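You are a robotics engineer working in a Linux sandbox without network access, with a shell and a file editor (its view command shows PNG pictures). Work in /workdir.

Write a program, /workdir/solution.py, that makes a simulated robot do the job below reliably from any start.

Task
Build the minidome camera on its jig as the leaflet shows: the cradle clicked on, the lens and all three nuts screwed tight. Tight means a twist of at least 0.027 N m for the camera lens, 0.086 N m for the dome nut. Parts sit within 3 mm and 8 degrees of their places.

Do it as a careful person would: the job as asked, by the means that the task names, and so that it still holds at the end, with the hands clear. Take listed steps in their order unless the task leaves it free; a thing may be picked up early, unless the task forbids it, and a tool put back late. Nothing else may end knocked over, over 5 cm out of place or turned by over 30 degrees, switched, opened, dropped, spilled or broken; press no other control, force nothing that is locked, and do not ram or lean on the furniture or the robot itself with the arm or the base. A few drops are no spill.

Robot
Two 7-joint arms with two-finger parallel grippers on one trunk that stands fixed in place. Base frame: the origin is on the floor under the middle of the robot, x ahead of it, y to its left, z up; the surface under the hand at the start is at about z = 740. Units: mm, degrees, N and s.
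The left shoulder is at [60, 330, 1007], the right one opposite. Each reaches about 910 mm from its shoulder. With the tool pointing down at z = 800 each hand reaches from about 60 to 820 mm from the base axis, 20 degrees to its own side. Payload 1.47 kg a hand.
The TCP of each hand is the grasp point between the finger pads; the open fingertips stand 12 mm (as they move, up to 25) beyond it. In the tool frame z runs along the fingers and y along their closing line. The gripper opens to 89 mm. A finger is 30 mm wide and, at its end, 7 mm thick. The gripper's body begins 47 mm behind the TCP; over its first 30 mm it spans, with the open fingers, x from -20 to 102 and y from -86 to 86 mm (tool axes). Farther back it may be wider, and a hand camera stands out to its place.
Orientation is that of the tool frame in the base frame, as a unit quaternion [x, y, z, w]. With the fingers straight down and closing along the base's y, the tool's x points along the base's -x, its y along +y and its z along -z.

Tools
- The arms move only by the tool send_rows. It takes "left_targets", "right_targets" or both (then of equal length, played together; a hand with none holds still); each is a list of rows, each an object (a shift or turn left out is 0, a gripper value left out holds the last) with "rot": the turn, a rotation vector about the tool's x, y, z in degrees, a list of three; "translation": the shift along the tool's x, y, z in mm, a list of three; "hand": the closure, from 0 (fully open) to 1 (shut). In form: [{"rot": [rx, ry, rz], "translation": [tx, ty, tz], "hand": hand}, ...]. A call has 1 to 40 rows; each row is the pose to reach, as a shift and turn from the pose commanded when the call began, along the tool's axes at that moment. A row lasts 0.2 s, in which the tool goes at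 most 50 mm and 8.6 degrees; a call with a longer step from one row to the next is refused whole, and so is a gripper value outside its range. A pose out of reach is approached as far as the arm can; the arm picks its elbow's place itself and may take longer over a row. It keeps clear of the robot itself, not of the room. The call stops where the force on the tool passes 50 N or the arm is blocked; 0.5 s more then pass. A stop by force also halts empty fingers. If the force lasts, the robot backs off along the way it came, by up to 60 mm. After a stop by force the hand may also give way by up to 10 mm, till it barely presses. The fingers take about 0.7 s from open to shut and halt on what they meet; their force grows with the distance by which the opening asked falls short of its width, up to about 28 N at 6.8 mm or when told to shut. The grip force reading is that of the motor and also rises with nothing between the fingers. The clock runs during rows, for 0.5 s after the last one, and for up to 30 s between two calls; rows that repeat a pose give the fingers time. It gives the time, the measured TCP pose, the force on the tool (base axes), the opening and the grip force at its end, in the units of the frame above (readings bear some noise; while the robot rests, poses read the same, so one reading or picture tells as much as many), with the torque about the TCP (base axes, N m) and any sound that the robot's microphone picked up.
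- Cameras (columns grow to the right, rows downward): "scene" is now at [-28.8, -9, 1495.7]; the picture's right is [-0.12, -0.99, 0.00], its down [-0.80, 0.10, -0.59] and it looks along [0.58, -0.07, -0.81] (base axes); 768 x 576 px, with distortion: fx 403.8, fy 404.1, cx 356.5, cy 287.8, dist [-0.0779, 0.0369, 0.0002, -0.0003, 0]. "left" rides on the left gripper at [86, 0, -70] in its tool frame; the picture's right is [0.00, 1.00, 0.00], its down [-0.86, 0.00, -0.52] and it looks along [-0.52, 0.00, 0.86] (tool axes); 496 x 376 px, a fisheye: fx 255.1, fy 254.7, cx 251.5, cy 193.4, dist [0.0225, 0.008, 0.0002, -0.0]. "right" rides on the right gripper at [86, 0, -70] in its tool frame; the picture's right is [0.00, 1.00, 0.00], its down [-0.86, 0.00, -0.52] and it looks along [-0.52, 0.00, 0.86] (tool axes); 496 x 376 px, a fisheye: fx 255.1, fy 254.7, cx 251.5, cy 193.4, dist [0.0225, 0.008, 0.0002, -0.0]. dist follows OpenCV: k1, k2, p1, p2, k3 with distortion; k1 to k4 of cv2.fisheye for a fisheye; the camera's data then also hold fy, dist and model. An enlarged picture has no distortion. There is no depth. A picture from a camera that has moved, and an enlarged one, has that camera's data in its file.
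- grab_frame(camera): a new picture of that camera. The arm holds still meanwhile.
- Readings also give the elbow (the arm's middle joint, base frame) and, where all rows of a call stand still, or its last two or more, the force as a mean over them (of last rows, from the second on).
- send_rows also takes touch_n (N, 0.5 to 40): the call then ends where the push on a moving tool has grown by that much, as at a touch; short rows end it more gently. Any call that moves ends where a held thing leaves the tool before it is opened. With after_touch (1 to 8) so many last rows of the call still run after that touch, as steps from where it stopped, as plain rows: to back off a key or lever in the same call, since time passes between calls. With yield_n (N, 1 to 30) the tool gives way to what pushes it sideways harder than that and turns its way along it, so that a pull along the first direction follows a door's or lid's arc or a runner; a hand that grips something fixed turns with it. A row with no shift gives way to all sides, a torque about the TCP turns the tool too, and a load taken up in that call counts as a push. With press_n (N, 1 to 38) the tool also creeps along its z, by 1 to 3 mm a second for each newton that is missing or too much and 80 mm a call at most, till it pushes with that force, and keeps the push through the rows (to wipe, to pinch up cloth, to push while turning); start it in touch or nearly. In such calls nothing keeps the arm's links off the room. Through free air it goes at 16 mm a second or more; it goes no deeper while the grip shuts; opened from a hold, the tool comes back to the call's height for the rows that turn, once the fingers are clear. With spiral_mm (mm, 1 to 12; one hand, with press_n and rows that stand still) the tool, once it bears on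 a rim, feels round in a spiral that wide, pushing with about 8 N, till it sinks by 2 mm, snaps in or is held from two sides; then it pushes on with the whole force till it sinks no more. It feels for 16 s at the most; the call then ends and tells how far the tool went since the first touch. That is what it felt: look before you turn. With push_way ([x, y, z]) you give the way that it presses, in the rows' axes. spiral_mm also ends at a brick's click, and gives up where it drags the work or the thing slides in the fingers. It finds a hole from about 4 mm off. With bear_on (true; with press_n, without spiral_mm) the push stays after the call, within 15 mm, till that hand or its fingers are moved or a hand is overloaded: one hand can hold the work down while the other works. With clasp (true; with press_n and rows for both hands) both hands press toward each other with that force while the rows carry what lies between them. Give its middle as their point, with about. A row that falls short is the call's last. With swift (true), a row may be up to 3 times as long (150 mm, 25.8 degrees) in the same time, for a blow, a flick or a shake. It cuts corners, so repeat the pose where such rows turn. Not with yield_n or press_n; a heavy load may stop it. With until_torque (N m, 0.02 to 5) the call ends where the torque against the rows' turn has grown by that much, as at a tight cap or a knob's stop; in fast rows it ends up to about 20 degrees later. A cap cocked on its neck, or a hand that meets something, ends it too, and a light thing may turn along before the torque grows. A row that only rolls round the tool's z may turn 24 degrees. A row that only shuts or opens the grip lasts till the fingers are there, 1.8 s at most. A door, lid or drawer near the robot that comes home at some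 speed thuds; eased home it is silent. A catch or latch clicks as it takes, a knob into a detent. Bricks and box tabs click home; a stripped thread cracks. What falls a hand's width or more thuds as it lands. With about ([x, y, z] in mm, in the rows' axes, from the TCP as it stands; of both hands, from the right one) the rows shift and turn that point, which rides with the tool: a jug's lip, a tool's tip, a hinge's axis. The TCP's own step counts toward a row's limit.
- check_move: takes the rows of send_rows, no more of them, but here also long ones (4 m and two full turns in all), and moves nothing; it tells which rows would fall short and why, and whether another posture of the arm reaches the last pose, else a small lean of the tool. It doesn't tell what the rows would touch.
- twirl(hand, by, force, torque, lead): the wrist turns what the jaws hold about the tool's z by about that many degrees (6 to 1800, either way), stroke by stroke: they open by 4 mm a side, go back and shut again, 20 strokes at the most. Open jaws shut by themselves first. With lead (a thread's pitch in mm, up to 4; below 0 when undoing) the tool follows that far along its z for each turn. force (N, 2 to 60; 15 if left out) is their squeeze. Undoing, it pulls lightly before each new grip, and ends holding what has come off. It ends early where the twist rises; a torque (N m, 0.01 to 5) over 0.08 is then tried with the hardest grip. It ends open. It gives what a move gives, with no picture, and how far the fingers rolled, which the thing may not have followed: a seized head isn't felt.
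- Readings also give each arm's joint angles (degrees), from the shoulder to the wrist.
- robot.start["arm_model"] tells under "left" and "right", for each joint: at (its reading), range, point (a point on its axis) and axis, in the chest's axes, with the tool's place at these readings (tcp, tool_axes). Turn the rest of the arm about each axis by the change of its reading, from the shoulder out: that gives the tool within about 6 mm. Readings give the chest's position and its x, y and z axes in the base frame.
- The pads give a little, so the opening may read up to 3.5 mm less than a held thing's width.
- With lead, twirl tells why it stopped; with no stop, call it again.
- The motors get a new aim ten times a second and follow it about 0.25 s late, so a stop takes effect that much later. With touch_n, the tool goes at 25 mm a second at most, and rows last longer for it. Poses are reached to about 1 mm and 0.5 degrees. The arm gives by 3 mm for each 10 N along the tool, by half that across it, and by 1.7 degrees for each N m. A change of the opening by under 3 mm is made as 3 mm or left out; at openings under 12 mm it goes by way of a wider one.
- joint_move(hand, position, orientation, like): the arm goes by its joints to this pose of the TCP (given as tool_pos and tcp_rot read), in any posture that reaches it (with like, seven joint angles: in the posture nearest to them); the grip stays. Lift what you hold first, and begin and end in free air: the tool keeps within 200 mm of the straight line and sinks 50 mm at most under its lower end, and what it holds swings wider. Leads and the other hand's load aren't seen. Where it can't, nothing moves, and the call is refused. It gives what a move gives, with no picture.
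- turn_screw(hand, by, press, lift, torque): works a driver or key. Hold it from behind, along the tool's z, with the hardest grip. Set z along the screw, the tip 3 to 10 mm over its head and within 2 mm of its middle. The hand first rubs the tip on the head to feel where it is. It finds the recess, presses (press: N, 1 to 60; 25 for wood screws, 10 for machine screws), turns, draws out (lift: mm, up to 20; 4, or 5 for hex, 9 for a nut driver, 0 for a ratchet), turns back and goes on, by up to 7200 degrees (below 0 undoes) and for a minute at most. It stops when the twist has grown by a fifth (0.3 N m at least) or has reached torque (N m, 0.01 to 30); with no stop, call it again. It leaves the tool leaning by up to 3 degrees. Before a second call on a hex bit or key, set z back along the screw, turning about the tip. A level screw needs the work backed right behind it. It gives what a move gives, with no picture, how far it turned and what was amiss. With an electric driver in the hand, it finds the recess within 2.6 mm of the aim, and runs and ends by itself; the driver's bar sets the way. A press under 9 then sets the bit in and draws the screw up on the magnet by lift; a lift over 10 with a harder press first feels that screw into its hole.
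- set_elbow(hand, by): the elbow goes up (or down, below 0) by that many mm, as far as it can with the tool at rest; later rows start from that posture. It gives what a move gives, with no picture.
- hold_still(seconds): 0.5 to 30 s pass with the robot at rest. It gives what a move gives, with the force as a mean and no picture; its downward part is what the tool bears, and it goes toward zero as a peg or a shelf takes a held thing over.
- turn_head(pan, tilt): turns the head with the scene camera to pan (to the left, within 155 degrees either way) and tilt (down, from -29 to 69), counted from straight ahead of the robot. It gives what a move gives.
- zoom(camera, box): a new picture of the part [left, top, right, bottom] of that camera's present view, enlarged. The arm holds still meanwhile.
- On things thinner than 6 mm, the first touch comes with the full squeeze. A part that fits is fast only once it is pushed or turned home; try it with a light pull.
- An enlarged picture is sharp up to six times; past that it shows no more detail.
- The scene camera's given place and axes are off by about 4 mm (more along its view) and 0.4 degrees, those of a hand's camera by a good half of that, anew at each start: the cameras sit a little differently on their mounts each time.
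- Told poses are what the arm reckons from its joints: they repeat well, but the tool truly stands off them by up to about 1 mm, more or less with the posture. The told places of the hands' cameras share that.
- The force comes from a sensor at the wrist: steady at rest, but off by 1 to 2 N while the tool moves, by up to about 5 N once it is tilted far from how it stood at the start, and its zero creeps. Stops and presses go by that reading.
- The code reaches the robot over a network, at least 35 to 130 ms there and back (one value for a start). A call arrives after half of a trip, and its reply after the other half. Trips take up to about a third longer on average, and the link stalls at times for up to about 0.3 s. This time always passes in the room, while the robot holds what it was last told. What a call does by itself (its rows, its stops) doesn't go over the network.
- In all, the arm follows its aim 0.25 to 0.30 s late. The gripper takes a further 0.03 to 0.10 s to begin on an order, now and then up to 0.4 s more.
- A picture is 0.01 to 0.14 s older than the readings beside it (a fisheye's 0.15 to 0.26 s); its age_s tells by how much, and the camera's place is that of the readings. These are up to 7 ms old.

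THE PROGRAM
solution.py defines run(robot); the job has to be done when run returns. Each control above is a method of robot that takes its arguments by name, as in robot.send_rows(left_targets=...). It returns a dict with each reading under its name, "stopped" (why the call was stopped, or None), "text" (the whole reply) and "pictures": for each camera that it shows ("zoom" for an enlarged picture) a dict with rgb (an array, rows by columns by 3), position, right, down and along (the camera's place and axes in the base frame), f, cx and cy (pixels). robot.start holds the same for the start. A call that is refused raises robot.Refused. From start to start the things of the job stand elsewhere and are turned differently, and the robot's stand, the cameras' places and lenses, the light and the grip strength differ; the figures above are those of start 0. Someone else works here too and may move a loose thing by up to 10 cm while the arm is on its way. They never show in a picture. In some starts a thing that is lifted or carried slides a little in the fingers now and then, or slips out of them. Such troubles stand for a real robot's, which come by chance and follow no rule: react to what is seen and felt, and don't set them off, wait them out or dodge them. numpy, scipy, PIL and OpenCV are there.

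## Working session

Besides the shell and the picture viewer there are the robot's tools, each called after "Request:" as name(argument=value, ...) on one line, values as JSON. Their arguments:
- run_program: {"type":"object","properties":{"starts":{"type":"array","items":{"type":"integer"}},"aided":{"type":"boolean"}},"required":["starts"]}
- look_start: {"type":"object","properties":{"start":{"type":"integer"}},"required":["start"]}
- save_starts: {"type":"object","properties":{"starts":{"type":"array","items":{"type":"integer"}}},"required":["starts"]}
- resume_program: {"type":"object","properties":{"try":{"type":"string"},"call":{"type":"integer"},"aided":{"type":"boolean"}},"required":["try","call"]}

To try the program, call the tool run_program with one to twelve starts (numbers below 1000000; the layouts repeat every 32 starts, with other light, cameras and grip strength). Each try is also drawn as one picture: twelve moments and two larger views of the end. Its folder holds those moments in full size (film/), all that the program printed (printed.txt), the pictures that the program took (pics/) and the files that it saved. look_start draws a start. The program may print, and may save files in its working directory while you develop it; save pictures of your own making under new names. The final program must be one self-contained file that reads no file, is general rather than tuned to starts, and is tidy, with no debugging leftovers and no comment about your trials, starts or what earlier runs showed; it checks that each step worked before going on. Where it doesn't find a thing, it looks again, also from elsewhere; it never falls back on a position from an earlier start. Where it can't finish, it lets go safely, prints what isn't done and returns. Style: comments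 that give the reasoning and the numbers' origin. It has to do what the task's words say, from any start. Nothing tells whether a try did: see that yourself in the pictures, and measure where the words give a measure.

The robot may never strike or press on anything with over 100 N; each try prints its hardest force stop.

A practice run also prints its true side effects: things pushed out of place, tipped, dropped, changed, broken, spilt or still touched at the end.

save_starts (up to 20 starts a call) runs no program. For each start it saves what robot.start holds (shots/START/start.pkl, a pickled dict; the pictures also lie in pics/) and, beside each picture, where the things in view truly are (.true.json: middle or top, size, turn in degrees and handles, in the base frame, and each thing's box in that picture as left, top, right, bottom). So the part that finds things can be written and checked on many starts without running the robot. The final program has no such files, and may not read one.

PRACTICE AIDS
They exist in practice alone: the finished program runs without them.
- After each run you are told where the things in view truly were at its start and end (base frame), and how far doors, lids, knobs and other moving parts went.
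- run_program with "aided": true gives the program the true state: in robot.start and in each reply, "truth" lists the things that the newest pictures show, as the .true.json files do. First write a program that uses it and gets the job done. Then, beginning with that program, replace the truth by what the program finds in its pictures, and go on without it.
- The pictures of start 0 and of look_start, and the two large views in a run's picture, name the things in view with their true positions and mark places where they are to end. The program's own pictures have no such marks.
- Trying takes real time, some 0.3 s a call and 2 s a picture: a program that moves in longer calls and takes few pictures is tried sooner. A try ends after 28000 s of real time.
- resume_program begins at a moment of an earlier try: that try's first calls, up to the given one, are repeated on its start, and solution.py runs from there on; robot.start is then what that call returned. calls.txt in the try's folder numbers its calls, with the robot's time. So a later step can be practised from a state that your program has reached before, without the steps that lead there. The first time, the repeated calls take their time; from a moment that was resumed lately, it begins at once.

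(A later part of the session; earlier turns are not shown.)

```bash
cd /workdir && wc -l src/* && cat dev/build.py && cat dev/tail_fast.py && cat /tmp/tailall.py
```

```text
    87 src/10_geom.py
   141 src/20_solid.py
   140 src/30_parts.py
   208 src/40_view.py
   161 src/45_survey.py
   128 src/50_arm.py
   145 src/60_drive.py
   242 src/70_plan.py
   305 src/75_bench.py
    65 src/78_strokes.py
   535 src/80_job.py
  2157 total
import sys, glob, os
os.chdir(os.path.dirname(os.path.abspath(__file__)) + '/..')
text = ''.join(open(f).read() for f in sorted(glob.glob('src/[0-9]*.py'))).rstrip('\n') + '\n'
for f in sys.argv[1:]: text += '\n\n' + open(f).read()
compile(text, 'solution.py', 'exec')
open('solution.py', 'w').write(text); print(text.count('\n'), 'lines')
KEEP = True
NOSCREW = True
KEEP = True
```

```bash
cd /workdir && cat src/80_job.py
```

```text
# ---------------------------------------------------------------- the job

PARKED = {'right': shift(350, -305, 1180), 'left': shift(350, 330, 1180)}      # high, out of the head's view
TILTS = (0, 8, -8, 16, -16, 24, -24, 32, -32)       # a hand that leans reaches 4 mm farther for each degree
WHIMS = (0, 90, -90, 45, 140, -140, -45, 0)         # each new try at a step prefers another turn of the hand


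class Job:
    def __init__(self, robot):
        self.robot, self.troubles = robot, (Trouble, robot.Refused)
        self.right, self.left = self.arms = Arm(robot, 'right'), Arm(robot, 'left')
        # The wall is not seen yet. It can be no nearer than the right arm reaches now, or when it hangs plain.
        self.bench = Bench(min(self.right.chain.rightmost(self.right.joints) - 1, self.right.chain.shoulder[1] - 150))
        self.correction = np.eye(4)       # from where the head's camera sees things to where they are
        self.stale = False                # things may have moved since the head last looked
        self.current = None               # the loose part being dealt with
        self.whim = self.pan = 0

    # ------------------------------------------------------------ getting about

    def travel(self, arm, joints):
        route = self.bench.space().route(arm.chain, arm.joints, joints, arm.opening)
        if route is None:
            raise Trouble(f'no free way for the {arm.side} arm')
        arm.parked = False
        for posture in route:
            arm.jump(posture)

    def park(self, *arms):
        for arm in arms:
            if not arm.parked:
                self.travel(arm, arm.posture(PARKED[arm.side] @ turn(z=-90) @ DOWN))
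                arm.parked = True

    def visit(self, arm, joints):
        self.park(*[other for other in self.arms if other is not arm])
        self.travel(arm, joints)

    def withdraw(self, arm):
        """Straight up until the fingertips are above the finished camera (84 mm), or the elbow nears the wall."""
        joints, rise = arm.joints, 0
        limit = min(self.bench.wall + 8, arm.chain.rightmost(joints))
        while arm.aim[2, 3] + rise < TABLE + 120:
            if joints is not None:
                joints = arm.chain.solve(joints, raised(arm.aim, rise + 10))
            if joints is not None and arm.chain.rightmost(joints) < limit:
                break
            rise += 10
        if rise:
            arm.go(raised(arm.aim, rise), rest=0)

    def nearest(self, place):
        return sorted(self.arms, key=lambda arm: norm(arm.chain.shoulder - place))

    def overlook(self, place, back):
        """Brings a hand to where its camera sees a place well. Returns its arm, or None if neither gets there."""
        space = self.bench.space()
        ways = sorted((180, 90, -90), key=lambda way: abs(wrapped(way - 180 - self.whim)))
        for lean, arm, way in itertools.product((0, 20, 40), self.nearest(place), ways):
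            tool = upright(place, bearing(arm.chain.shoulder, place)) @ turn(y=-lean) @ turn(z=way) @ DOWN
            for joints in space.postures(arm.chain, tool @ shift(z=-back), FULLY_OPEN):
                self.visit(arm, joints)
                arm.grip(FULLY_OPEN)
                return arm
        return None

    # ------------------------------------------------------------ getting ready

    def overview(self):
        """Enlarged pictures of the whole bench from the head."""
        self.park(self.left, self.right)
        self.robot.turn_head(pan=self.pan, tilt=50)
        whole = View(self.robot.grab_frame(camera='scene')['pictures']['scene'])
        windows = [whole.window(np.array([x, y, TABLE]), radius)
                   for x, radius in ((430, 185), (760, 200)) for y in (-480, -170, 140, 400)]
        views = [View(self.robot.zoom(camera='scene', box=window)['pictures']['zoom']) for window in windows]
        for view in views:
            view.pose = self.correction @ view.pose
        return views

    def find_jig(self):
        """The head's camera is off by up to 2 cm on the bench; the hand's camera tells by how much, at the jig."""
        bench, arm = self.bench, self.right
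        self.pan = -8 + self.whim / 10
        views = self.overview()
        survey = Survey(views)
        seen, support = survey.jig()
        if support < PRESENT:
            raise Trouble('the jig is not to be seen')
        bench.wall = survey.wall(seen)
        over = shift(seen[0, 3] - 110, seen[1, 3] + 30, TABLE + 200) @ turn(z=-30 - abs(self.whim) / 5) @ DOWN
        self.visit(arm, arm.posture(over))
        arm.calibrate()
        bench.jig, _, support = sight(arm.look(seen[:3, 3], 125), JIG, seen, 30, arm.hand_solids(), turns=(0,))
        if support < PRESENT:
            raise Trouble("the hand's camera does not make out the jig")
        self.correction = bench.jig @ inverse(seen)
        for view in views:
            view.pose = self.correction @ view.pose
        bench.take_stock(views)
        self.stale = False

    def feel_bench(self, arm):
        """Touches the bench near the jig: the heights that an arm reckons are off by up to a millimetre."""
        aim = self.bench.jig[:2, 3] + [-abs(self.whim), self.whim]
        spot = min(self.bench.free_spots(arm, 20), key=lambda spot: norm(spot - aim))
        opening = 20.0
        on_bench = upright([*spot, TABLE + tip_depth(opening)], 180) @ DOWN
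        self.visit(arm, arm.posture(raised(on_bench, BACK_OFF)))
        if not arm.calibrate():
            raise Trouble(f'the {arm.side} camera does not make out the fingers')
        arm.go(raised(on_bench, 25), opening, rest=0)
        arm.feel(raised(on_bench, 5), 3, mm=5)
        arm.feel(raised(on_bench, -4), 3)
        error = on_bench[2, 3] - arm.tool[2, 3]
        if abs(error) > 3:
            raise Trouble(f'the bench was felt {error:.1f} mm from where it should be')
        arm.level, arm.aim = arm.level + error, raised(arm.aim, error)
        self.withdraw(arm)

    # ------------------------------------------------------------ finding parts

    def examine(self, arm, thing, distance, loose=False):
        """Looks at a thing with the hand's camera. Returns whether it is within distance of its believed place."""
        bench = self.bench
        view = arm.look(thing.middle(), thing.kind.radius + distance + 10)
        more = (bench.rests(thing), stencil_of(view, arm.tint, thing.kind, bench.alike(thing))) if loose else ()
        return thing.observe(view, distance, arm.hand_solids() + bench.blockers(thing.middle(), thing), *more)

    def peer(self, doubtful):
        """Looks from close by for a part that may be about, first where its colour shows. Returns it, or None."""
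        bench, kind, place = self.bench, doubtful.kind, doubtful.middle()
        bench.loose = [other for other in bench.loose if other.sure or other.kind is not kind]
        arm = self.overlook(doubtful.pose[:3, 3], BACK_OFF + 30)
        if arm is None:
            return None
        stencil = stencil_of(arm.look(place, 85), arm.tint, kind, bench.alike(doubtful))
        guesses = [(Thing(kind, shift(*blot - place) @ doubtful.pose, False, doubtful.level), 6 + kind.radius / 2)
                   for blot in (blots(stencil, kind, place)[:3] if stencil else [])]
        for thing, distance in [*guesses, (doubtful, 40)]:
            if self.examine(arm, thing, distance, loose=True):
                thing.sure = True
                bench.loose = [thing] + [other for other in bench.loose
                                         if norm(other.middle() - thing.middle()) > (10 if other.sure else 20)]
                bench.map_fixtures()
                return thing
        return None

    def whereabouts(self, kind):
        """Where a part may be: where one was lost, where the head saw it, and what only the hands' cameras see."""
        bench = self.bench
        yield from bench.in_the_way()
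        seen = [thing for thing in bench.loose if thing.kind is kind and thing.sure]
        if kind in bench.leads and len(seen) < ORDER[len(bench.built):].count(kind):
            yield Thing(kind, bench.leads[kind], sure=False, level=False)      # a lost nut may be in the others' way
        yield from seen
        yield from bench.hints(kind, bench.survey)
        yield Thing(kind, bench.jig, sure=False, level=False)
        for place in itertools.product((450, 750), (-300, 0, 300), (TABLE,)):
            arm = self.overlook(np.array(place), 220)
            if arm:
                yield from bench.hints(kind, Survey([arm.look(np.array(place), 220)]))

    def find(self, kind):
        """The part to deal with next: one that is in the way on the jig, or else one of this kind."""
        if self.stale or not any(thing.kind is kind and thing.sure for thing in self.bench.loose):
            self.bench.take_stock(self.overview())
            self.stale = False
        for thing in self.whereabouts(kind):
            thing = thing if thing.sure else self.peer(thing)
            if thing:
                return thing
        raise Trouble(f'the {kind.name} is nowhere to be seen')

    # ------------------------------------------------------------ taking and carrying

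    def plan_to_seat(self, thing):
        kind, seat, space = thing.kind, self.bench.seat_of(thing.kind), self.bench.space(thing)
        goals = [seat @ turn(z=yaw) for yaw in range(0, 360, kind.period or 15)]
        # The fingers pass between the studs with the sealing ring, and stay beside the dome with a nut.
        every = {SEAL: 60, NUT: 180}.get(kind)

        def suits(tool):
            return every is None or abs(wrapped(yaw_of(inverse(seat) @ tool @ DOWN), every)) < 8

        if not kind.period:
            thing.pose = thing.pose @ turn(z=yaw_of(seat) - yaw_of(thing.pose))
        for tilt, arm in itertools.product(TILTS[:{SEAL: 9, NUT: 7}.get(kind, 3)], self.arms):
            plan = best_plan(arm, space, thing, grasps(kind, tilt), goals, kind.guide + HOVER, self.whim, suits)
            if plan:
                return plan
        return None

    def errands(self, thing):
        """Pairs of holds and goals that put a part on a free spot, where the right hand can take it straight down."""
        kind, back = thing.kind, inverse(thing.pose)
        spots = [shift(*spot, TABLE) for spot in self.bench.free_spots(self.right, kind.radius, thing)
                 if norm(spot - thing.middle()[:2]) > 30]
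        tilts = (*TILTS, 40, -40, 50, -50)
        if lean_of(thing.pose) < 45:
            goals = [spot @ turn(z=yaw_of(thing.pose) + yaw) for spot in spots for yaw in (0, 60, -60)]
            yield from ((holds(kind, tilt), goals) for tilt in tilts for holds in (grasps, makeshifts))
            return

        def laid(footing, roll, fall=0):
            pose = turn(y=-roll) @ inverse(footing) @ thing.pose
            pose = raised(pose, fall - carry(pose, kind.points)[:, 2].min())
            return [spot @ turn(z=heading) @ pose for spot in spots for heading in (0, 45, -45)]

        if kind in (BOARD, INFRARED) and lean_of(thing.pose) > 165:
            # A flat part falls back unless it is rolled well past its edge. That takes the hand from as far as it can
            # lean one way to 48 degrees the other, where its camera keeps it from coming right down.
            for footing in footings(thing):
                yield [back @ footing @ pinch(kind.below, 1.0, 0, 58)], laid(footing, 106, fall=20)
        else:
            for footing in footings(thing):
                yield [back @ footing @ righting(thing)], laid(footing, min(lean_of(thing.pose), 70))
        # Where it cannot be righted, it is first carried as it lies to where a hand that leans away still reaches it.
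        spots = [spot for spot in spots if norm(spot[:2, 3] - self.right.chain.shoulder[:2]) < 570]
        for tilt, footing in itertools.product(tilts, footings(thing)):
            tip = max(thing.middle()[2] - footing[2, 3] - 5, 1)
            ways = SIDES if kind.radius < 25 else (0, 180)      # only a small part can be taken end to end
            yield [back @ footing @ hold for hold in pinches(kind, tip, ways, tilt)], laid(footing, 0)

    def plan_to_bench(self, thing):
        for lenience in (0.0, FINGER_MARGIN + 0.5):
            space = self.bench.space(thing, lenience)
            for holds, goals in self.errands(thing):
                for arm in self.nearest(thing.pose[:3, 3]):
                    plan = best_plan(arm, space, thing, holds, goals, 10.0, self.whim)
                    if plan:
                        return plan
        self.bench.barred.clear()
        raise Trouble(f'no way to take the {thing.kind.name}')

    def take(self, thing, plan):
        """Looks twice on the way down, and grips. Returns False if what it sees calls for another plan."""
        arm, kind, bench = plan.arm, thing.kind, self.bench
        clear = kind.height - kind.tip      # that far back, the fingertips are above the part
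        planned, level = thing.pose, thing.level
        self.visit(arm, plan.joints)
        arm.grip(gape(kind, plan.hold))
        for distance, back in ((16, clear + 8), (5, clear + 3)):
            if not self.examine(arm, thing, distance, loose=True):
                raise Trouble(f'the {kind.name} is not where it was')
            space, at_part = bench.space(thing, plan.lenience + 1), thing.pose @ plan.hold
            if (thing.level != level or lean_of(inverse(planned) @ thing.pose) > 8 or bench.is_home(thing)
                    or space.finger_slack(at_part, gape(kind, plan.hold)) < 0
                    or not space.allows(arm.chain, arm.joints, errand(space, thing, plan.hold, plan.goal, plan.hover))):
                self.withdraw(arm)
                bench.map_fixtures()
                return False
            arm.go(at_part @ shift(z=-back), rest=2 if distance > 5 else 0)
        arm.feel(at_part, 6, mm=4)
        if norm(gap(arm.tool, at_part)[:3]) > (1.5 if level else 3.5):
            bench.barred.append(at_part)
            raise Trouble(f'the fingers met something at the {kind.name}')
        if not level:       # then its height is less sure: close up to it, and feel down as far as its foot
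            arm.grip(grips(kind, plan.hold)[0])
            arm.feel(at_part @ shift(z=kind.tip), 3)
        for _ in range(5):      # on the soft hood the fingers may stop a millimetre or two off what is asked
            arm.grip(*grips(kind, plan.hold))
            if kind is not HOOD or 0.3 < kind.span(plan.hold) - arm.opening < 2:
                break
        arm.load, thing.held = thing, inverse(arm.tool) @ thing.pose
        thing.held[1, 3] = inverse(plan.hold)[1, 3]      # the fingers have drawn it to their middle
        return True

    def move(self, arm, poses, **options):
        """Leads the load through poses."""
        thing = arm.load
        try:
            if arm.holds():
                arm.follow([pose @ inverse(thing.held) for pose in poses], **options)
        finally:
            thing.pose = arm.tool @ thing.held
        if not arm.holds():
            raise Trouble(f'the fingers, at {arm.opening:.1f} mm, do not hold the {thing.kind.name}')

    def unhook(self, arm):
        """Slides the load clear of the jig's pegs. Where it sticks, a steady pull makes it creep; the grip bears 25 N."""
        thing = arm.load
        (way, distance), start = self.bench.way_out(thing), thing.pose[:2, 3]
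        for _ in range(45):
            if (thing.pose[:2, 3] - start) @ way >= distance:
                break
            pull = shift(*3 * way, -1) if norm(arm.force) < 25 else shift()      # downward, or the fingers ride up
            self.move(arm, [pull @ arm.aim @ thing.held], rest=4)

    def bring(self, arm, end):
        thing = arm.load
        self.move(arm, carrying(self.bench.space(thing), thing, inverse(thing.held), end), rest=2)

    def lower(self, arm, goal, height):
        """Feels the load down to a height above its goal. Returns the height that it got to."""
        thing = arm.load
        arm.feel(raised(goal, height) @ inverse(thing.held))
        thing.pose = arm.tool @ thing.held
        return thing.pose[2, 3] - goal[2, 3]

    def let_go(self, arm, thing):
        arm.grip(gape(thing.kind, inverse(thing.held)))
        arm.load = thing.held = None
        arm.go(raised(arm.aim, thing.kind.height - thing.kind.tip + 15), mm=15, rest=2)

    def set_down(self, arm):
        """Puts the load down at its haven."""
        thing = arm.load
        self.bring(arm, raised(thing.haven, 10))
        self.lower(arm, thing.haven, -3)
        thing.pose = thing.haven
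        thing.sure = thing.level = lean_of(thing.haven) < 1      # let go at a slant, it will still tip or roll
        self.let_go(arm, thing)
        self.withdraw(arm)

    # ------------------------------------------------------------ putting parts together

    def align(self, arm, goal):
        """Sees the load and what takes it in one picture. Returns the goal anew."""
        thing, bench = arm.load, self.bench
        kind, hand = thing.kind, arm.hand_solids()
        view = arm.look(goal[:3, 3] + [0, 0, kind.guide + HOVER / 2 + kind.height / 3], kind.radius + 24)
        thing.pose, thing.level = arm.tool @ thing.held, True
        if not thing.observe(view, 5, hand) or lean_of(thing.pose) > 10:
            raise Trouble(f'the {kind.name} is not in the fingers as it was taken')
        thing.held = inverse(arm.tool) @ thing.pose
        before = bench.seat_of(kind)
        under = None if kind is BASE else bench.under(kind)
        if under is None:
            pose, _, support = sight(view, JIG, bench.jig, 4, hand + bench.blockers(thing.middle()))
            bench.jig = pose if support > PRESENT else bench.jig
        else:
            solids, blockers = ((CLOSED, thing.solids()) if kind is NUT
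                                else (under.kind.solids, bench.blockers(under.middle(), under)))
            pose, _, support = sight(view, solids, under.pose, 4, hand + blockers, (0,) if under.kind.period else None)
            under.pose = pose if support > PRESENT else under.pose
        return bench.seat_of(kind) @ inverse(before) @ goal

    def insert(self, arm, goal):
        """Feels the load down into its seat. If it stands on the rim, it looks again, and then tries round about."""
        thing = arm.load
        kind = thing.kind
        stop = max(kind.drop, kind.proud) + (1.0 if kind is LENS else 2.0)      # the lens has but 2 mm of lead-in
        around = [*polar(1.0, np.arange(0, 360, 90)).T, *polar(2.0, np.arange(0, 360, 60)).T]
        for number, offset in enumerate([(0, 0), (0, 0), *around]):
            if number < 2:
                goal = self.align(arm, goal)
            aim = shift(*offset) @ goal
            self.move(arm, between(arm.aim @ thing.held, raised(aim, kind.guide + 3), mm=4))
            height = self.lower(arm, aim, kind.drop or -2)
            if kind is NUT and height < kind.proud - 3.5:
                raise Trouble('the dome nut meets no thread, as if it were upside down')
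            if height < stop:
                break
            self.move(arm, between(thing.pose, raised(aim, kind.guide + (3 if number else HOVER)), mm=5), rest=2)
        else:
            raise Trouble(f'the {kind.name} does not go in')
        arm.load = None       # from here on it stays where it is, whatever happens
        if kind.thread:
            arm.go(raised(arm.aim @ thing.held, -0.5) @ turn(z=-FIRST_TURN) @ inverse(thing.held))
        self.let_go(arm, thing)
        thing.pose, thing.level = raised(aim, kind.proud), True
        if not self.examine(arm, thing, 4):
            raise Trouble(f'the {kind.name} is not where it was put')
        self.withdraw(arm)

    def mount(self, kind):
        """Puts a part in its place. One that is out of reach for that, askew or in the way goes to the bench first."""
        for _ in range(10):
            thing = self.current = self.find(kind)
            if self.bench.is_home(thing):
                self.bench.build_in(thing)
                self.current = None
                return thing
            to_seat = thing.kind is kind and thing.level and self.plan_to_seat(thing)
            plan = to_seat or self.plan_to_bench(thing)
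            if not self.take(thing, plan):
                continue
            thing.haven = thing.pose if to_seat else plan.goal
            if to_seat:
                self.bring(plan.arm, raised(plan.goal, plan.hover))
                self.insert(plan.arm, plan.goal)
            else:
                self.unhook(plan.arm)
                self.set_down(plan.arm)
        raise Trouble(f'the {kind.name} does not get to its place')

    def stand_by(self, thing, home, holds, opening, swings):
        """Brings the fingers just above a built-in part and sights it. holds gives the hand's poses for a tilt."""
        space = self.bench.space(thing)
        for tilt, arm, swing in itertools.product(TILTS[:7], self.arms, swings):
            stance = best_stance(arm, space, home, holds(tilt), opening, swing, self.whim)
            if stance:
                self.visit(arm, stance.joints)
                arm.go(raised(home @ stance.hold, 24), opening, rest=2)
                self.inspect(arm, thing)
                home[:2, 3] = thing.pose[:2, 3]
                return stance
        raise Trouble(f'no way to get at the {thing.kind.name}')

    def inspect(self, arm, thing):
        """Sights a built-in part. Returns whether it is as high as it should be, and level."""
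        believed = thing.pose.copy()
        there = self.examine(arm, thing, 4)
        believed[:2, 3], as_believed = thing.pose[:2, 3], thing.level
        thing.pose, thing.level = believed, True
        if not there:
            raise Trouble(f'the {thing.kind.name} is not in its place')
        return as_believed

    def home_of(self, thing):
        return raised(thing.pose, self.bench.jig[2, 3] + thing.kind.seat - thing.pose[2, 3])

    def click(self, cradle):
        """Presses the cradle's rim with the fingertips; in the grip it would slide before it snaps, at about 22 N."""
        opening, home = 21.3, self.home_of(cradle)      # that opening puts the middle of each fingertip on the rim
        stance = self.stand_by(cradle, home, lambda tilt: [pinch(opening, CRADLE.height, way, tilt) for way in SIDES],
                               opening, swings=(0,))
        arm, on_rim = stance.arm, home @ stance.hold
        arm.go(raised(on_rim, 7), rest=0)
        arm.feel(raised(on_rim, -2), 3, mm=2)
        press = {'push_way': (-on_rim[2, :3]).round(3).tolist()}
        for force in (26, 35):
            arm.follow([arm.aim], rest=9, press_n=force, yield_n=2, **press)
            snapped = 'snap' in arm.heard
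            if snapped:
                break
        for force in (14, 2):      # eased off, as the wrist would otherwise spring sideways
            with contextlib.suppress(Trouble):      # fingers that come off the rim may report a lost load
                arm.follow([arm.aim], rest=6, press_n=force, yield_n=1, **press)
        proud = arm.tool[2, 3] - on_rim[2, 3]
        self.withdraw(arm)
        if not snapped and proud > CRADLE.proud / 2:
            raise Trouble('the sensor cradle has not clicked on')
        cradle.pose = home

    def screw(self, thing, tight):
        """Runs a lens or nut down and, if asked, tightens it."""
        kind, home = thing.kind, self.home_of(thing)

        def holds(tilt):
            if kind is LENS:
                return grasps(kind, tilt)
            # Set 4 mm outward, the turning fingers keep clear of the dome.
            return [shift(4) @ pinch(kind.width, kind.tip, way, tilt) for way in (0, 180)]

        stance = self.stand_by(thing, home, holds, kind.width + AJAR, kind.thread.swings)
        arm, strokes = stance.arm, Strokes(stance, thing, home)
        arm.feel(strokes.tool(0), 6, mm=4)
        if norm(gap(arm.tool, strokes.tool(0))[:3]) > 1.5:
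            raise Trouble(f'the fingers met something at the {kind.name}')
        # The count is spent first: strokes that are cut short must not be made twice.
        blind, thing.free_turn, thing.pose = thing.free_turn, 0, raised(home, 0.3)
        strokes.run_down(blind)
        if tight:
            strokes.tighten()
        arm.play(strokes.arc(0, strokes.ajar, step=25.1), swift=True)
        arm.go(raised(arm.aim, 24), rest=2)
        if tight and not self.inspect(arm, thing):
            raise Trouble(f'the {kind.name} is tight but not home')
        self.withdraw(arm)

    # ------------------------------------------------------------ the whole of it

    def recover(self):
        """Frees the hands: a load goes back to where it can lie, and the fingers open and rise."""
        self.stale = True
        thing, self.current = self.current, None
        if thing:
            fall = 0 if thing.held is None else max(thing.pose[2, 3] - TABLE - JIG_HEIGHT, 0)
            self.bench.leads[thing.kind] = raised(thing.pose, -fall)
        for arm in self.arms:
            if arm.holds():
                self.set_down(arm)
            elif not arm.parked:
                self.release(arm)

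    def release(self, arm):
        arm.grip(min(arm.opening + AJAR, FULLY_OPEN))
        arm.load = None
        self.withdraw(arm)

    def persist(self, step, *details):
        """Carries out a step, and after any trouble frees the hands and begins it anew."""
        for number, whim in enumerate(WHIMS * 2):
            self.whim = whim
            try:
                if number:
                    self.recover()
                return step(*details)
            except self.troubles as trouble:
                print('Trouble:', trouble)
        raise Trouble('no further way to try')

    def build(self, to_do):
        """Follows the leaflet, striking each step off the list when it is done."""
        self.persist(self.find_jig)
        for arm in self.arms:
            self.persist(self.feel_bench, arm)
        for kind in ORDER:
            thing = self.persist(self.mount, kind)
            if kind is CRADLE:
                self.persist(self.click, thing)
            if kind.thread:
                # A nut tightened alone would lever the cover up, so all three are only run down at first.
                self.persist(self.screw, thing, kind is LENS)
            to_do.pop(0)
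        # Each nut presses the cover down and so eases the others; a round takes up about a tenth of the one before.
        for nut in self.bench.built[-3:] * 3:
            self.persist(self.screw, nut, True)
        to_do.pop(0)

    def leave(self):
        """Takes the hands away; what one still holds is put down, at its haven or else straight below."""
        with contextlib.suppress(*self.troubles):
            self.recover()
        for arm in self.arms:
            with contextlib.suppress(*self.troubles):
                if arm.holds():
                    arm.feel(raised(arm.aim, TABLE - arm.aim[2, 3]), mm=4)
                    self.release(arm)
            with contextlib.suppress(*self.troubles):
                self.park(arm)


def run(robot):
    job = Job(robot)
    to_do = [f'the {kind.name}' for kind in ORDER] + ['tightening the nuts']
    try:
        job.build(to_do)
    except Trouble as trouble:
        print('Stopped:', trouble)
    finally:
        job.leave()
        print('Not done: ' + ', '.join(to_do) if to_do else 'The camera is built.')
```

```bash
cd /workdir && cat src/75_bench.py src/78_strokes.py
```

```text
# ---------------------------------------------------------------- what is known of the bench

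FREE = [3, 3, 3, 5, 5, 5]       # spread for fitting a thing that may lie askew
# Shares of a shape's edges that agree with a picture: about 0.8 where the part is, 0.5 for a black part between
# the black fingers, and under 0.3 where there is no such part.
# Tried every way up, a shape can reach 0.55 on other things.
PLAIN, CLEAR, SURE, PRESENT, FAINT = 0.72, 0.62, 0.52, 0.36, 0.25


class Hunt:
    """The search for a part in one picture, in any attitude. The stencil of its colour, if there is one, leads it."""

    def __init__(self, view, kind, solids, blockers, stencil):
        self.view, self.kind, self.solids, self.blockers, self.stencil = view, kind, solids, blockers, stencil

    def lying(self, place, yaws, leans, heights):
        """Poses along the line of sight to a place, with the lowest point at each height, leaning every way."""
        poses = []
        for yaw, lean in itertools.product(yaws, leans):
            for heading in range(0, 360, 360 if lean in (0, 180) else 45 if lean < 25 else 15 if len(yaws) < 5 else 45):
                pose = turn(z=heading) @ turn(y=lean) @ turn(z=yaw - heading * (lean < 25))
                pose = shift(*place) @ pose @ shift(z=-self.kind.height / 2)
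                lowest = carry(pose, self.kind.points)[:, 2].min()
                poses += [slid(self.view, pose, place, height - lowest) for height in heights]
        return poses

    def credit(self, pose, by_colour=True):
        """How far to believe a fit, up to 1. A few edges agree anywhere, so a pose that is much hidden counts for less.

        So does one that would stick in other things, or lacks the part's colour; as faces seen at a slant mirror the
        wood, two thirds of it will do. A lens or nut that stands on its head looks like an upright one sunk in the
        bench by 4 mm, twice what the camera may misjudge.
        """
        view, kind = self.view, self.kind
        points, filling = carry(pose, outline(kind.solids)), carry(pose, kind.filling)
        pixels = view.project(filling)
        seen = in_sight(filling, view.eye, self.blockers) & view.shows(pixels)
        factors = [2 * seen.mean(), 1.1 - 2 * inside_any(self.blockers, points).mean()]
        if kind.thread:
            factors.append(1 - (TABLE - 2 - points[:, 2].min()) / 6)
        seen[BLACK_BITS.get(kind, [])] = False
        if self.stencil and by_colour and seen.any():
            factors.append(max(1.5 * self.stencil.sample(pixels[None, seen]).mean(), 0.6))
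        return np.clip(factors, 0, 1).prod()

    def best(self, place, distance, *attitudes):
        """The best fit within distance of a place: its pose and the share of its edges that agree, times its credit."""
        view, solids, blockers = self.view, self.solids, self.blockers
        starts = search(self.stencil or view, solids, self.lying(place, *attitudes), distance, keep=10)
        if starts:      # off its place a shape is seen at another angle, so it is laid out anew where it seems to be
            place = carry(starts[0], [0, 0, self.kind.height / 2])
            starts += search(view, solids, self.lying(place, *attitudes), min(distance, 6), blockers, keep=14)
        pose, share = self.choose(starts)
        middle = shift(z=self.kind.height / 2)
        twists = list(itertools.product((0, 9, -9), (0, 9, -9), (0, 9, -9) if self.kind.period else (0,)))
        while FAINT < share < PLAIN:      # a fit mends a few degrees at most, so the attitudes next to it are tried
            poses = [pose @ middle @ turn(*twist) @ inverse(middle) for twist in twists]
            other, agreeing = self.choose(search(view, solids, poses, 4, blockers, keep=5))
            if agreeing < share + 0.02:
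                break
            pose, share = other, agreeing
        return pose, share

    def choose(self, starts):
        """The best of the fits from some poses; of two that agree about as well, the one with more edges."""
        fits = [fit(self.view, self.solids, start, FREE, self.blockers) for start in starts]
        return max([(pose, share * self.credit(pose)) for pose, share in fits], default=(None, 0.0),
                   key=lambda found: found[1] * len(Trace(self.view, self.solids, found[0], self.blockers).points) ** 0.2)


class Thing:
    """One part, and what is believed of it."""

    def __init__(self, kind, pose, sure=True, level=True):
        self.kind, self.pose = kind, pose
        self.sure = sure        # it has been made out clearly
        self.level = level      # its height and lean are known from what bears it, not from a picture
        self.bias = 0.0         # how much too high the hand's camera sees it
        self.held = None        # its pose in the tool frame, while it is in a hand
        self.haven = None       # where it can be put down if it does not go in
        self.free_turn = kind.thread.free if kind.thread else 0

    def solids(self):
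        return moved(self.kind.solids, self.pose)

    def shapes(self):
        """How it may look now, in its own frame: the fingers squash the hood by some per cent."""
        if self.kind is not HOOD or self.held is None:
            return [self.kind.solids]
        return [moved(HOOD.solids, inverse(self.held) @ np.diag([1, squash, 1, 1]) @ self.held)
                for squash in np.arange(1, 0.92, -0.015)]

    def middle(self):
        return carry(self.pose, [0, 0, self.kind.height / 2])

    def tolerance(self):
        """Differences in height and lean that one picture plainly tells; the larger the part, the finer."""
        if self.kind.radius > 35:
            return (0.9, 1.0) if self.held is not None else (2.0, 1.5)
        return 2.5, 4.0

    def observe(self, view, distance, blockers, rests=(), stencil=None):
        """Puts the pose right from a picture, and returns whether the part is there, within distance.

        The believed height and lean are kept unless the picture plainly says otherwise. Where the shape fits poorly,
        it is tried leaning; a loose part is tried every way up, at all the heights where it may rest.
        """
        kind, loose = self.kind, len(rests) > 0
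        turns = (-6, -3, 0, 3, 6) if kind.period else None
        pose, found, support, solids = max(((*sight(view, solids, self.pose, distance, blockers, turns), solids)
                                            for solids in self.shapes()), key=lambda sighting: sighting[2])
        hunt = Hunt(view, kind, solids, blockers, stencil)
        free, share = fit(view, solids, found, FREE, blockers)
        if loose:
            support, share = support * hunt.credit(found, not self.sure), share * hunt.credit(free, not self.sure)
        slight = np.degrees(np.arcsin(np.minimum(np.array([3, 7, 14]) / (2 * kind.radius), 0.4)))     # an edge lifted
        any_yaw, some_yaws = (np.arange(0, kind.period or 1, step) for step in (10, 30))
        # Upside down comes last: a bare underside has few edges, and the outline of an upright part may match them.
        attitudes = ((any_yaw, [0]), (None, slight), TOPPLED.get(kind, ([0], [75, 90])), (some_yaws, [30, 45, 60]),
                     (any_yaw, [180]))
        # Among many heights the likeliest two, the bench and the jig, would be lost; they get a round of their own.
        for heights, (yaws, leans) in itertools.product((rests[:2] if loose else [pose[2, 3]], rests[2:]), attitudes):
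            if share < PLAIN and len(heights) and (loose or yaws is None):
                if yaws is None:
                    yaws = [yaw_of(pose), yaw_of(free)] if kind.period and loose else [yaw_of(pose)]
                other, agreeing = hunt.best(self.middle(), distance + 4, yaws, leans, heights)
                if agreeing > max(share + 0.06, (SURE if stencil else CLEAR) * loose):
                    free, share = other, agreeing
        height, lean = self.tolerance()
        differs = abs(free[2, 3] - self.bias - pose[2, 3]) > height or lean_of(inverse(pose) @ free) > lean
        askew = share > support - 0.03 and (differs or not self.level)
        if (share if askew else support) < (SURE if loose else PRESENT):
            return False
        if not askew:
            self.pose = pose
            self.bias = np.clip(found[2, 3] - pose[2, 3], -2, 2) if loose else self.bias
            return True
        # A part that seems to hover over the bench or the jig, or to be sunk in, in truth lies on it.
        short = TABLE + np.array([0, JIG_HEIGHT]) - carry(free, kind.points)[:, 2].min()
        rise = min(short, key=abs) if loose and np.abs(short).min() < 4 else -self.bias
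        spin = yaw_of(inverse(self.pose) @ free)
        self.pose = slid(view, free, carry(free, [0, 0, kind.height / 2]), rise) @ turn(z=kind.showing(spin) - spin)
        self.level = loose and abs(short[0]) < 4 and lean_of(free) < lean
        if self.level:
            self.pose = upright([*self.pose[:2, 3], TABLE], yaw_of(self.pose))
        return True


class Bench:
    """The jig, the side wall, the fixtures, and the parts: loose ones and those built in."""

    def __init__(self, wall):
        self.jig, self.wall, self.fixtures = None, wall, []
        self.loose, self.built = [], []
        self.leads = {}         # for a kind of part, where one was when something last went wrong
        self.barred = []        # poses on the way to which the fingers met something
        self.survey = self.known = self.tall = None
        self.settled = None     # map cells where, at the first look, there was something other than wood or a part

    def take_stock(self, views):
        """Finds the parts that are still to be built in, in pictures from the head.

        Kinds whose patches look alike are told apart by their edges, the most telling shapes first. What fits
        clearly is dealt out first; a part that lies askew fits poorly and gets what is left.
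        """
        self.survey = survey = Survey(views)
        self.wall, self.known = survey.wall(self.jig), survey.cover(JIG, self.jig)
        self.tall = wider_than(survey.clutter(self.known), 120, 8)
        self.loose, wanted = [], list(ORDER[len(self.built):])
        taken = self.taken(survey, strict=self.settled is not None)
        sightings = {kind: survey.sightings(kind, taken, self.jig) for kind in PATCHES if kind in wanted}
        for needed in (SURE, FAINT):
            for kind, seen in sightings.items():
                for pose, support in seen:
                    if kind in wanted and support > needed and not taken[cell(pose[:2, 3])]:
                        suspect = kind in self.leads and norm(gap(self.leads[kind], pose)[:2]) < 15
                        self.loose.append(Thing(kind, pose, sure=support > SURE and not suspect))
                        wanted.remove(kind)
                        taken |= survey.cover(kind.bulk, pose)
        if self.settled is None:
            self.settled = ndimage.distance_transform_edt(~survey.clutter(self.taken(survey) | self.known)) < 5
        self.map_fixtures()

    def taken(self, survey, strict=False):
        """The cells of a survey that are accounted for or beyond the wall; if strict, the settled ones too."""
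        covers = [survey.cover(thing.kind.bulk, thing.pose) for thing in self.loose + self.built if thing.sure]
        beyond = np.indices(MAP_SIZE)[1] + MAP_CORNER[1] < self.wall + 8
        return np.any([self.tall, beyond, *covers, *[self.settled] * strict], axis=0)

    def map_fixtures(self):
        """All else that is not bare wood is a fixture.

        One picture gives no heights. Cables and stands are low, cartons and devices are a hand high,
        and anything as wide as the leaflet rises to its height a little behind its foot.
        """
        for thing in self.loose + self.built:
            self.known |= self.survey.cover(thing.kind.bulk, thing.pose)
        low = self.survey.clutter(self.known)
        bulky = wider_than(low, 50, 14) & ~self.known
        behind = ndimage.distance_transform_edt(self.tall) > 45
        self.fixtures = [(height, ndimage.distance_transform_edt(~mask))
                         for height, mask in ((13, low), (90, bulky), (270, behind)) if mask.any()]

    def hints(self, kind, survey):
        """The likeliest places for a missing part: new patches of its colour, then old ones of about its shape."""
        new = survey.sightings(kind, self.taken(survey, strict=True), self.jig)
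        old = survey.sightings(kind, self.taken(survey) | ~self.settled, self.jig)
        return [Thing(kind, pose, sure=False) for pose, _ in new[:5] + [one for one in old[:2] if one[1] > FAINT]]

    def space(self, without=None, lenience=0.0):
        if self.survey is None:
            # Until the bench has been looked over, keep 14 cm above it and short of whatever stands at its back.
            return Space(self.wall, [box(2000, 3000, 0, TABLE + 140), box(400, 3000, 0, 1100, shift(1020))])
        things = [thing for thing in self.loose + self.built if thing is not without]
        solids = [solid for thing in things for solid in moved(thing.kind.bulk, thing.pose)]
        return Space(self.wall, solids + moved(JIG, self.jig), self.fixtures, lenience, self.barred)

    def free_spots(self, arm, radius, without=None):
        """Places on the bare bench that the arm reaches with ease and that have room all round."""
        spots = np.array([(x, y, TABLE + 6, 0) for x in range(380, 680, 20) for y in range(-300, 320, 20)], float)
        spots = spots[np.linalg.norm(spots[:, :2] - arm.chain.shoulder[:2], axis=1) < 640]
        spots = spots[spots[:, 1] > self.wall + 200]
        room = self.space(without).room(spots, table=False) - radius
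        chosen = []
        for k in np.argsort(-room):
            if room[k] > min(45, room.max() - 5) and all(norm(spots[k, :2] - spot) > 55 for spot in chosen):
                chosen.append(spots[k, :2])
        return chosen

    def near(self, place, without):
        return [thing for thing in self.loose + self.built
                if thing.sure and thing is not without and norm(thing.pose[:2, 3] - place[:2]) < 120]

    def blockers(self, place, without=None):
        """The shapes near a place that may hide what lies there."""
        return [solid for thing in self.near(place, without) for solid in thing.solids()]

    def alike(self, thing):
        """Points all through the other parts, where they share a colour with this one."""
        colours, points = set(PATCHES[thing.kind][0]), np.zeros((0, 3))
        for other in self.near(thing.middle(), thing):
            if colours & set(PATCHES[other.kind][0]):
                points = np.r_[points, carry(other.pose, other.kind.filling)]
            elif 'black' in colours and other.kind in BLACK_BITS:
                points = np.r_[points, carry(other.pose, other.kind.filling[BLACK_BITS[other.kind]])]
        return points

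    def rests(self, thing):
        """The heights at which a loose part may have come to lie: on the bench, on the jig, or on the work."""
        near = norm(gap(self.jig, thing.pose)[:2]) < 110
        top = max([TABLE, *[part.pose[2, 3] + part.kind.height for part in self.built if near]])
        return np.r_[TABLE, np.arange(TABLE + JIG_HEIGHT, max(top, TABLE + JIG_HEIGHT) + 7, 12)]

    def in_the_way(self):
        """Loose parts within the base's outline (63 mm from its middle), or high enough to meet the hand near it."""
        def crowds(thing):
            points = carry(inverse(self.jig @ NEST) @ thing.pose, thing.kind.points)
            return np.any(np.hypot(*points[:, :2].T) < np.where(points[:, 2] > 33, 90, 66))
        return [thing for thing in self.loose if crowds(thing)]

    def way_out(self, thing):
        """The direction and distance that take a small part 3 mm clear of the bare jig's pegs."""
        if not self.built and thing.kind.radius < 35:
            hull = cv2.convexHull(carry(thing.pose, thing.kind.points)[:, :2].astype(np.float32))
            pegs, ways = carry(self.jig, [(*at, 0) for at in PEGS])[:, :2], polar(1, np.arange(0, 360, 15)).T
            for distance in range(40):
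                depths = [max(cv2.pointPolygonTest(hull, tuple(at - distance * way), True) for at in pegs)
                          for way in ways]
                if min(depths) < -7:
                    return ways[np.argmin(depths)], distance
        return np.zeros(2), 0

    def under(self, kind):
        return next(thing for thing in self.built if thing.kind is SITS_ON[kind])

    def seat_of(self, kind):
        """The pose that a part of this kind has when it is home."""
        if kind is BASE:
            return self.jig @ NEST
        under = self.under(kind)
        yaw = yaw_of((under if under.kind.period else self.built[0]).pose)
        seat = upright([*under.pose[:2, 3], self.jig[2, 3] + kind.seat], yaw)
        if kind is NUT:
            return seat @ radial(STUD_CIRCLE, THIRDS[sum(thing.kind is NUT for thing in self.built)])
        return seat

    def is_home(self, thing):
        """Whether this is the part that is due, and in its place within the 3 mm and 8 degrees that the job allows."""
        kind = thing.kind
        if kind is not ORDER[len(self.built)]:
            return False
        off = inverse(self.seat_of(kind)) @ thing.pose
        height, lean = thing.tolerance()
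        return (norm(off[:2, 3]) < 3 and abs(off[2, 3] - kind.proud) < height and lean_of(off) < lean
                and abs(kind.showing(yaw_of(off))) < 8)

    def build_in(self, thing):
        kind, seat = thing.kind, self.seat_of(thing.kind)
        turned = kind.showing(yaw_of(thing.pose) - yaw_of(seat))
        thing.pose = upright([*thing.pose[:2, 3], seat[2, 3] + kind.proud], yaw_of(seat) + turned)
        thing.level = True
        self.loose.remove(thing)
        self.built.append(thing)


# ---------------------------------------------------------------- screwing

class Strokes:
    """Screws a part down stroke by stroke. The hand turns about the part's own axis, so it may well be tilted.

    Angles count clockwise from the stance. The fingers stay at the height for the part at home, and sink by half
    a millimetre in each stroke: that follows the pitch and presses lightly enough to start the thread.
    """

    LEAST_STEP = 4.0       # degrees; the pads and the wrist wind up by about that much

    def __init__(self, stance, thing, home):
        self.arm, self.hold, self.swing = stance.arm, stance.hold, stance.swing
        self.kind, self.home = thing.kind, home
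        self.ajar = thing.kind.width + AJAR
        self.angle = 0.0

    def tool(self, angle):
        return raised(self.home, -0.25 * (1 + angle / self.swing)) @ turn(z=-angle) @ self.hold

    def arc(self, end, opening, step=8.2):
        """Steps on to an angle, and one more for the arm to catch up."""
        angles = np.linspace(self.angle, end, int(abs(end - self.angle) / step) + 2)[1:]
        self.angle = end
        return [(self.tool(angle), opening) for angle in [*angles, end]]

    def run_down(self, angle):
        """Turns blindly by up to an angle, in swift rows."""
        steps = []
        for _ in range(int(angle / (2 * self.swing))):
            for end, during, after in ((-self.swing, self.ajar, 0), (self.swing, 0, self.ajar)):
                steps += [*self.arc(end, during, step=25.1), (self.tool(end), after)]
        self.arm.play(steps, swift=True)

    def twist(self):
        """The torque about the part's axis that works against the hand, in N m."""
        arm = self.arm
        return arm.torque[2] + np.cross(arm.tool[:3, 3] - self.home[:3, 3], arm.force)[2] / 1000

    def tighten(self):
        """Turns on until the part is tight.

        The twist is read at rest, between steps too short to overshoot. The highest reading counts, as it comes and
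        goes once the fingers slip on the knurling. The sensor's zero shifts with the hand's pose, so that is read
        with the fingers open, both before and after each stroke.
        """
        arm, thread = self.arm, self.kind.thread
        turned, firmest = 0.0, 0.0
        while turned < thread.free + 720:
            arm.play(self.arc(-self.swing, self.ajar, step=25.1), swift=True)
            zero, peak, step = self.twist(), 0.0, self.LEAST_STEP
            arm.grip(0)
            while peak < thread.torque and self.angle < self.swing:
                arm.play(self.arc(min(self.angle + step, self.swing), 0))
                peak = max(peak, self.twist() - zero)
                step = max((thread.torque - max(peak, firmest)) / thread.stiffness, self.LEAST_STEP)
            turned += self.angle + self.swing
            arm.grip(self.ajar)
            firmest = max(firmest, peak - max(self.twist() - zero, 0))
            # A weak grip slips a little short of the aim, which leaves that much to spare.
            if firmest > thread.torque * (0.9 if turned < 720 else 0.75):
                return
        raise Trouble(f'the {self.kind.name} does not get tight')
```

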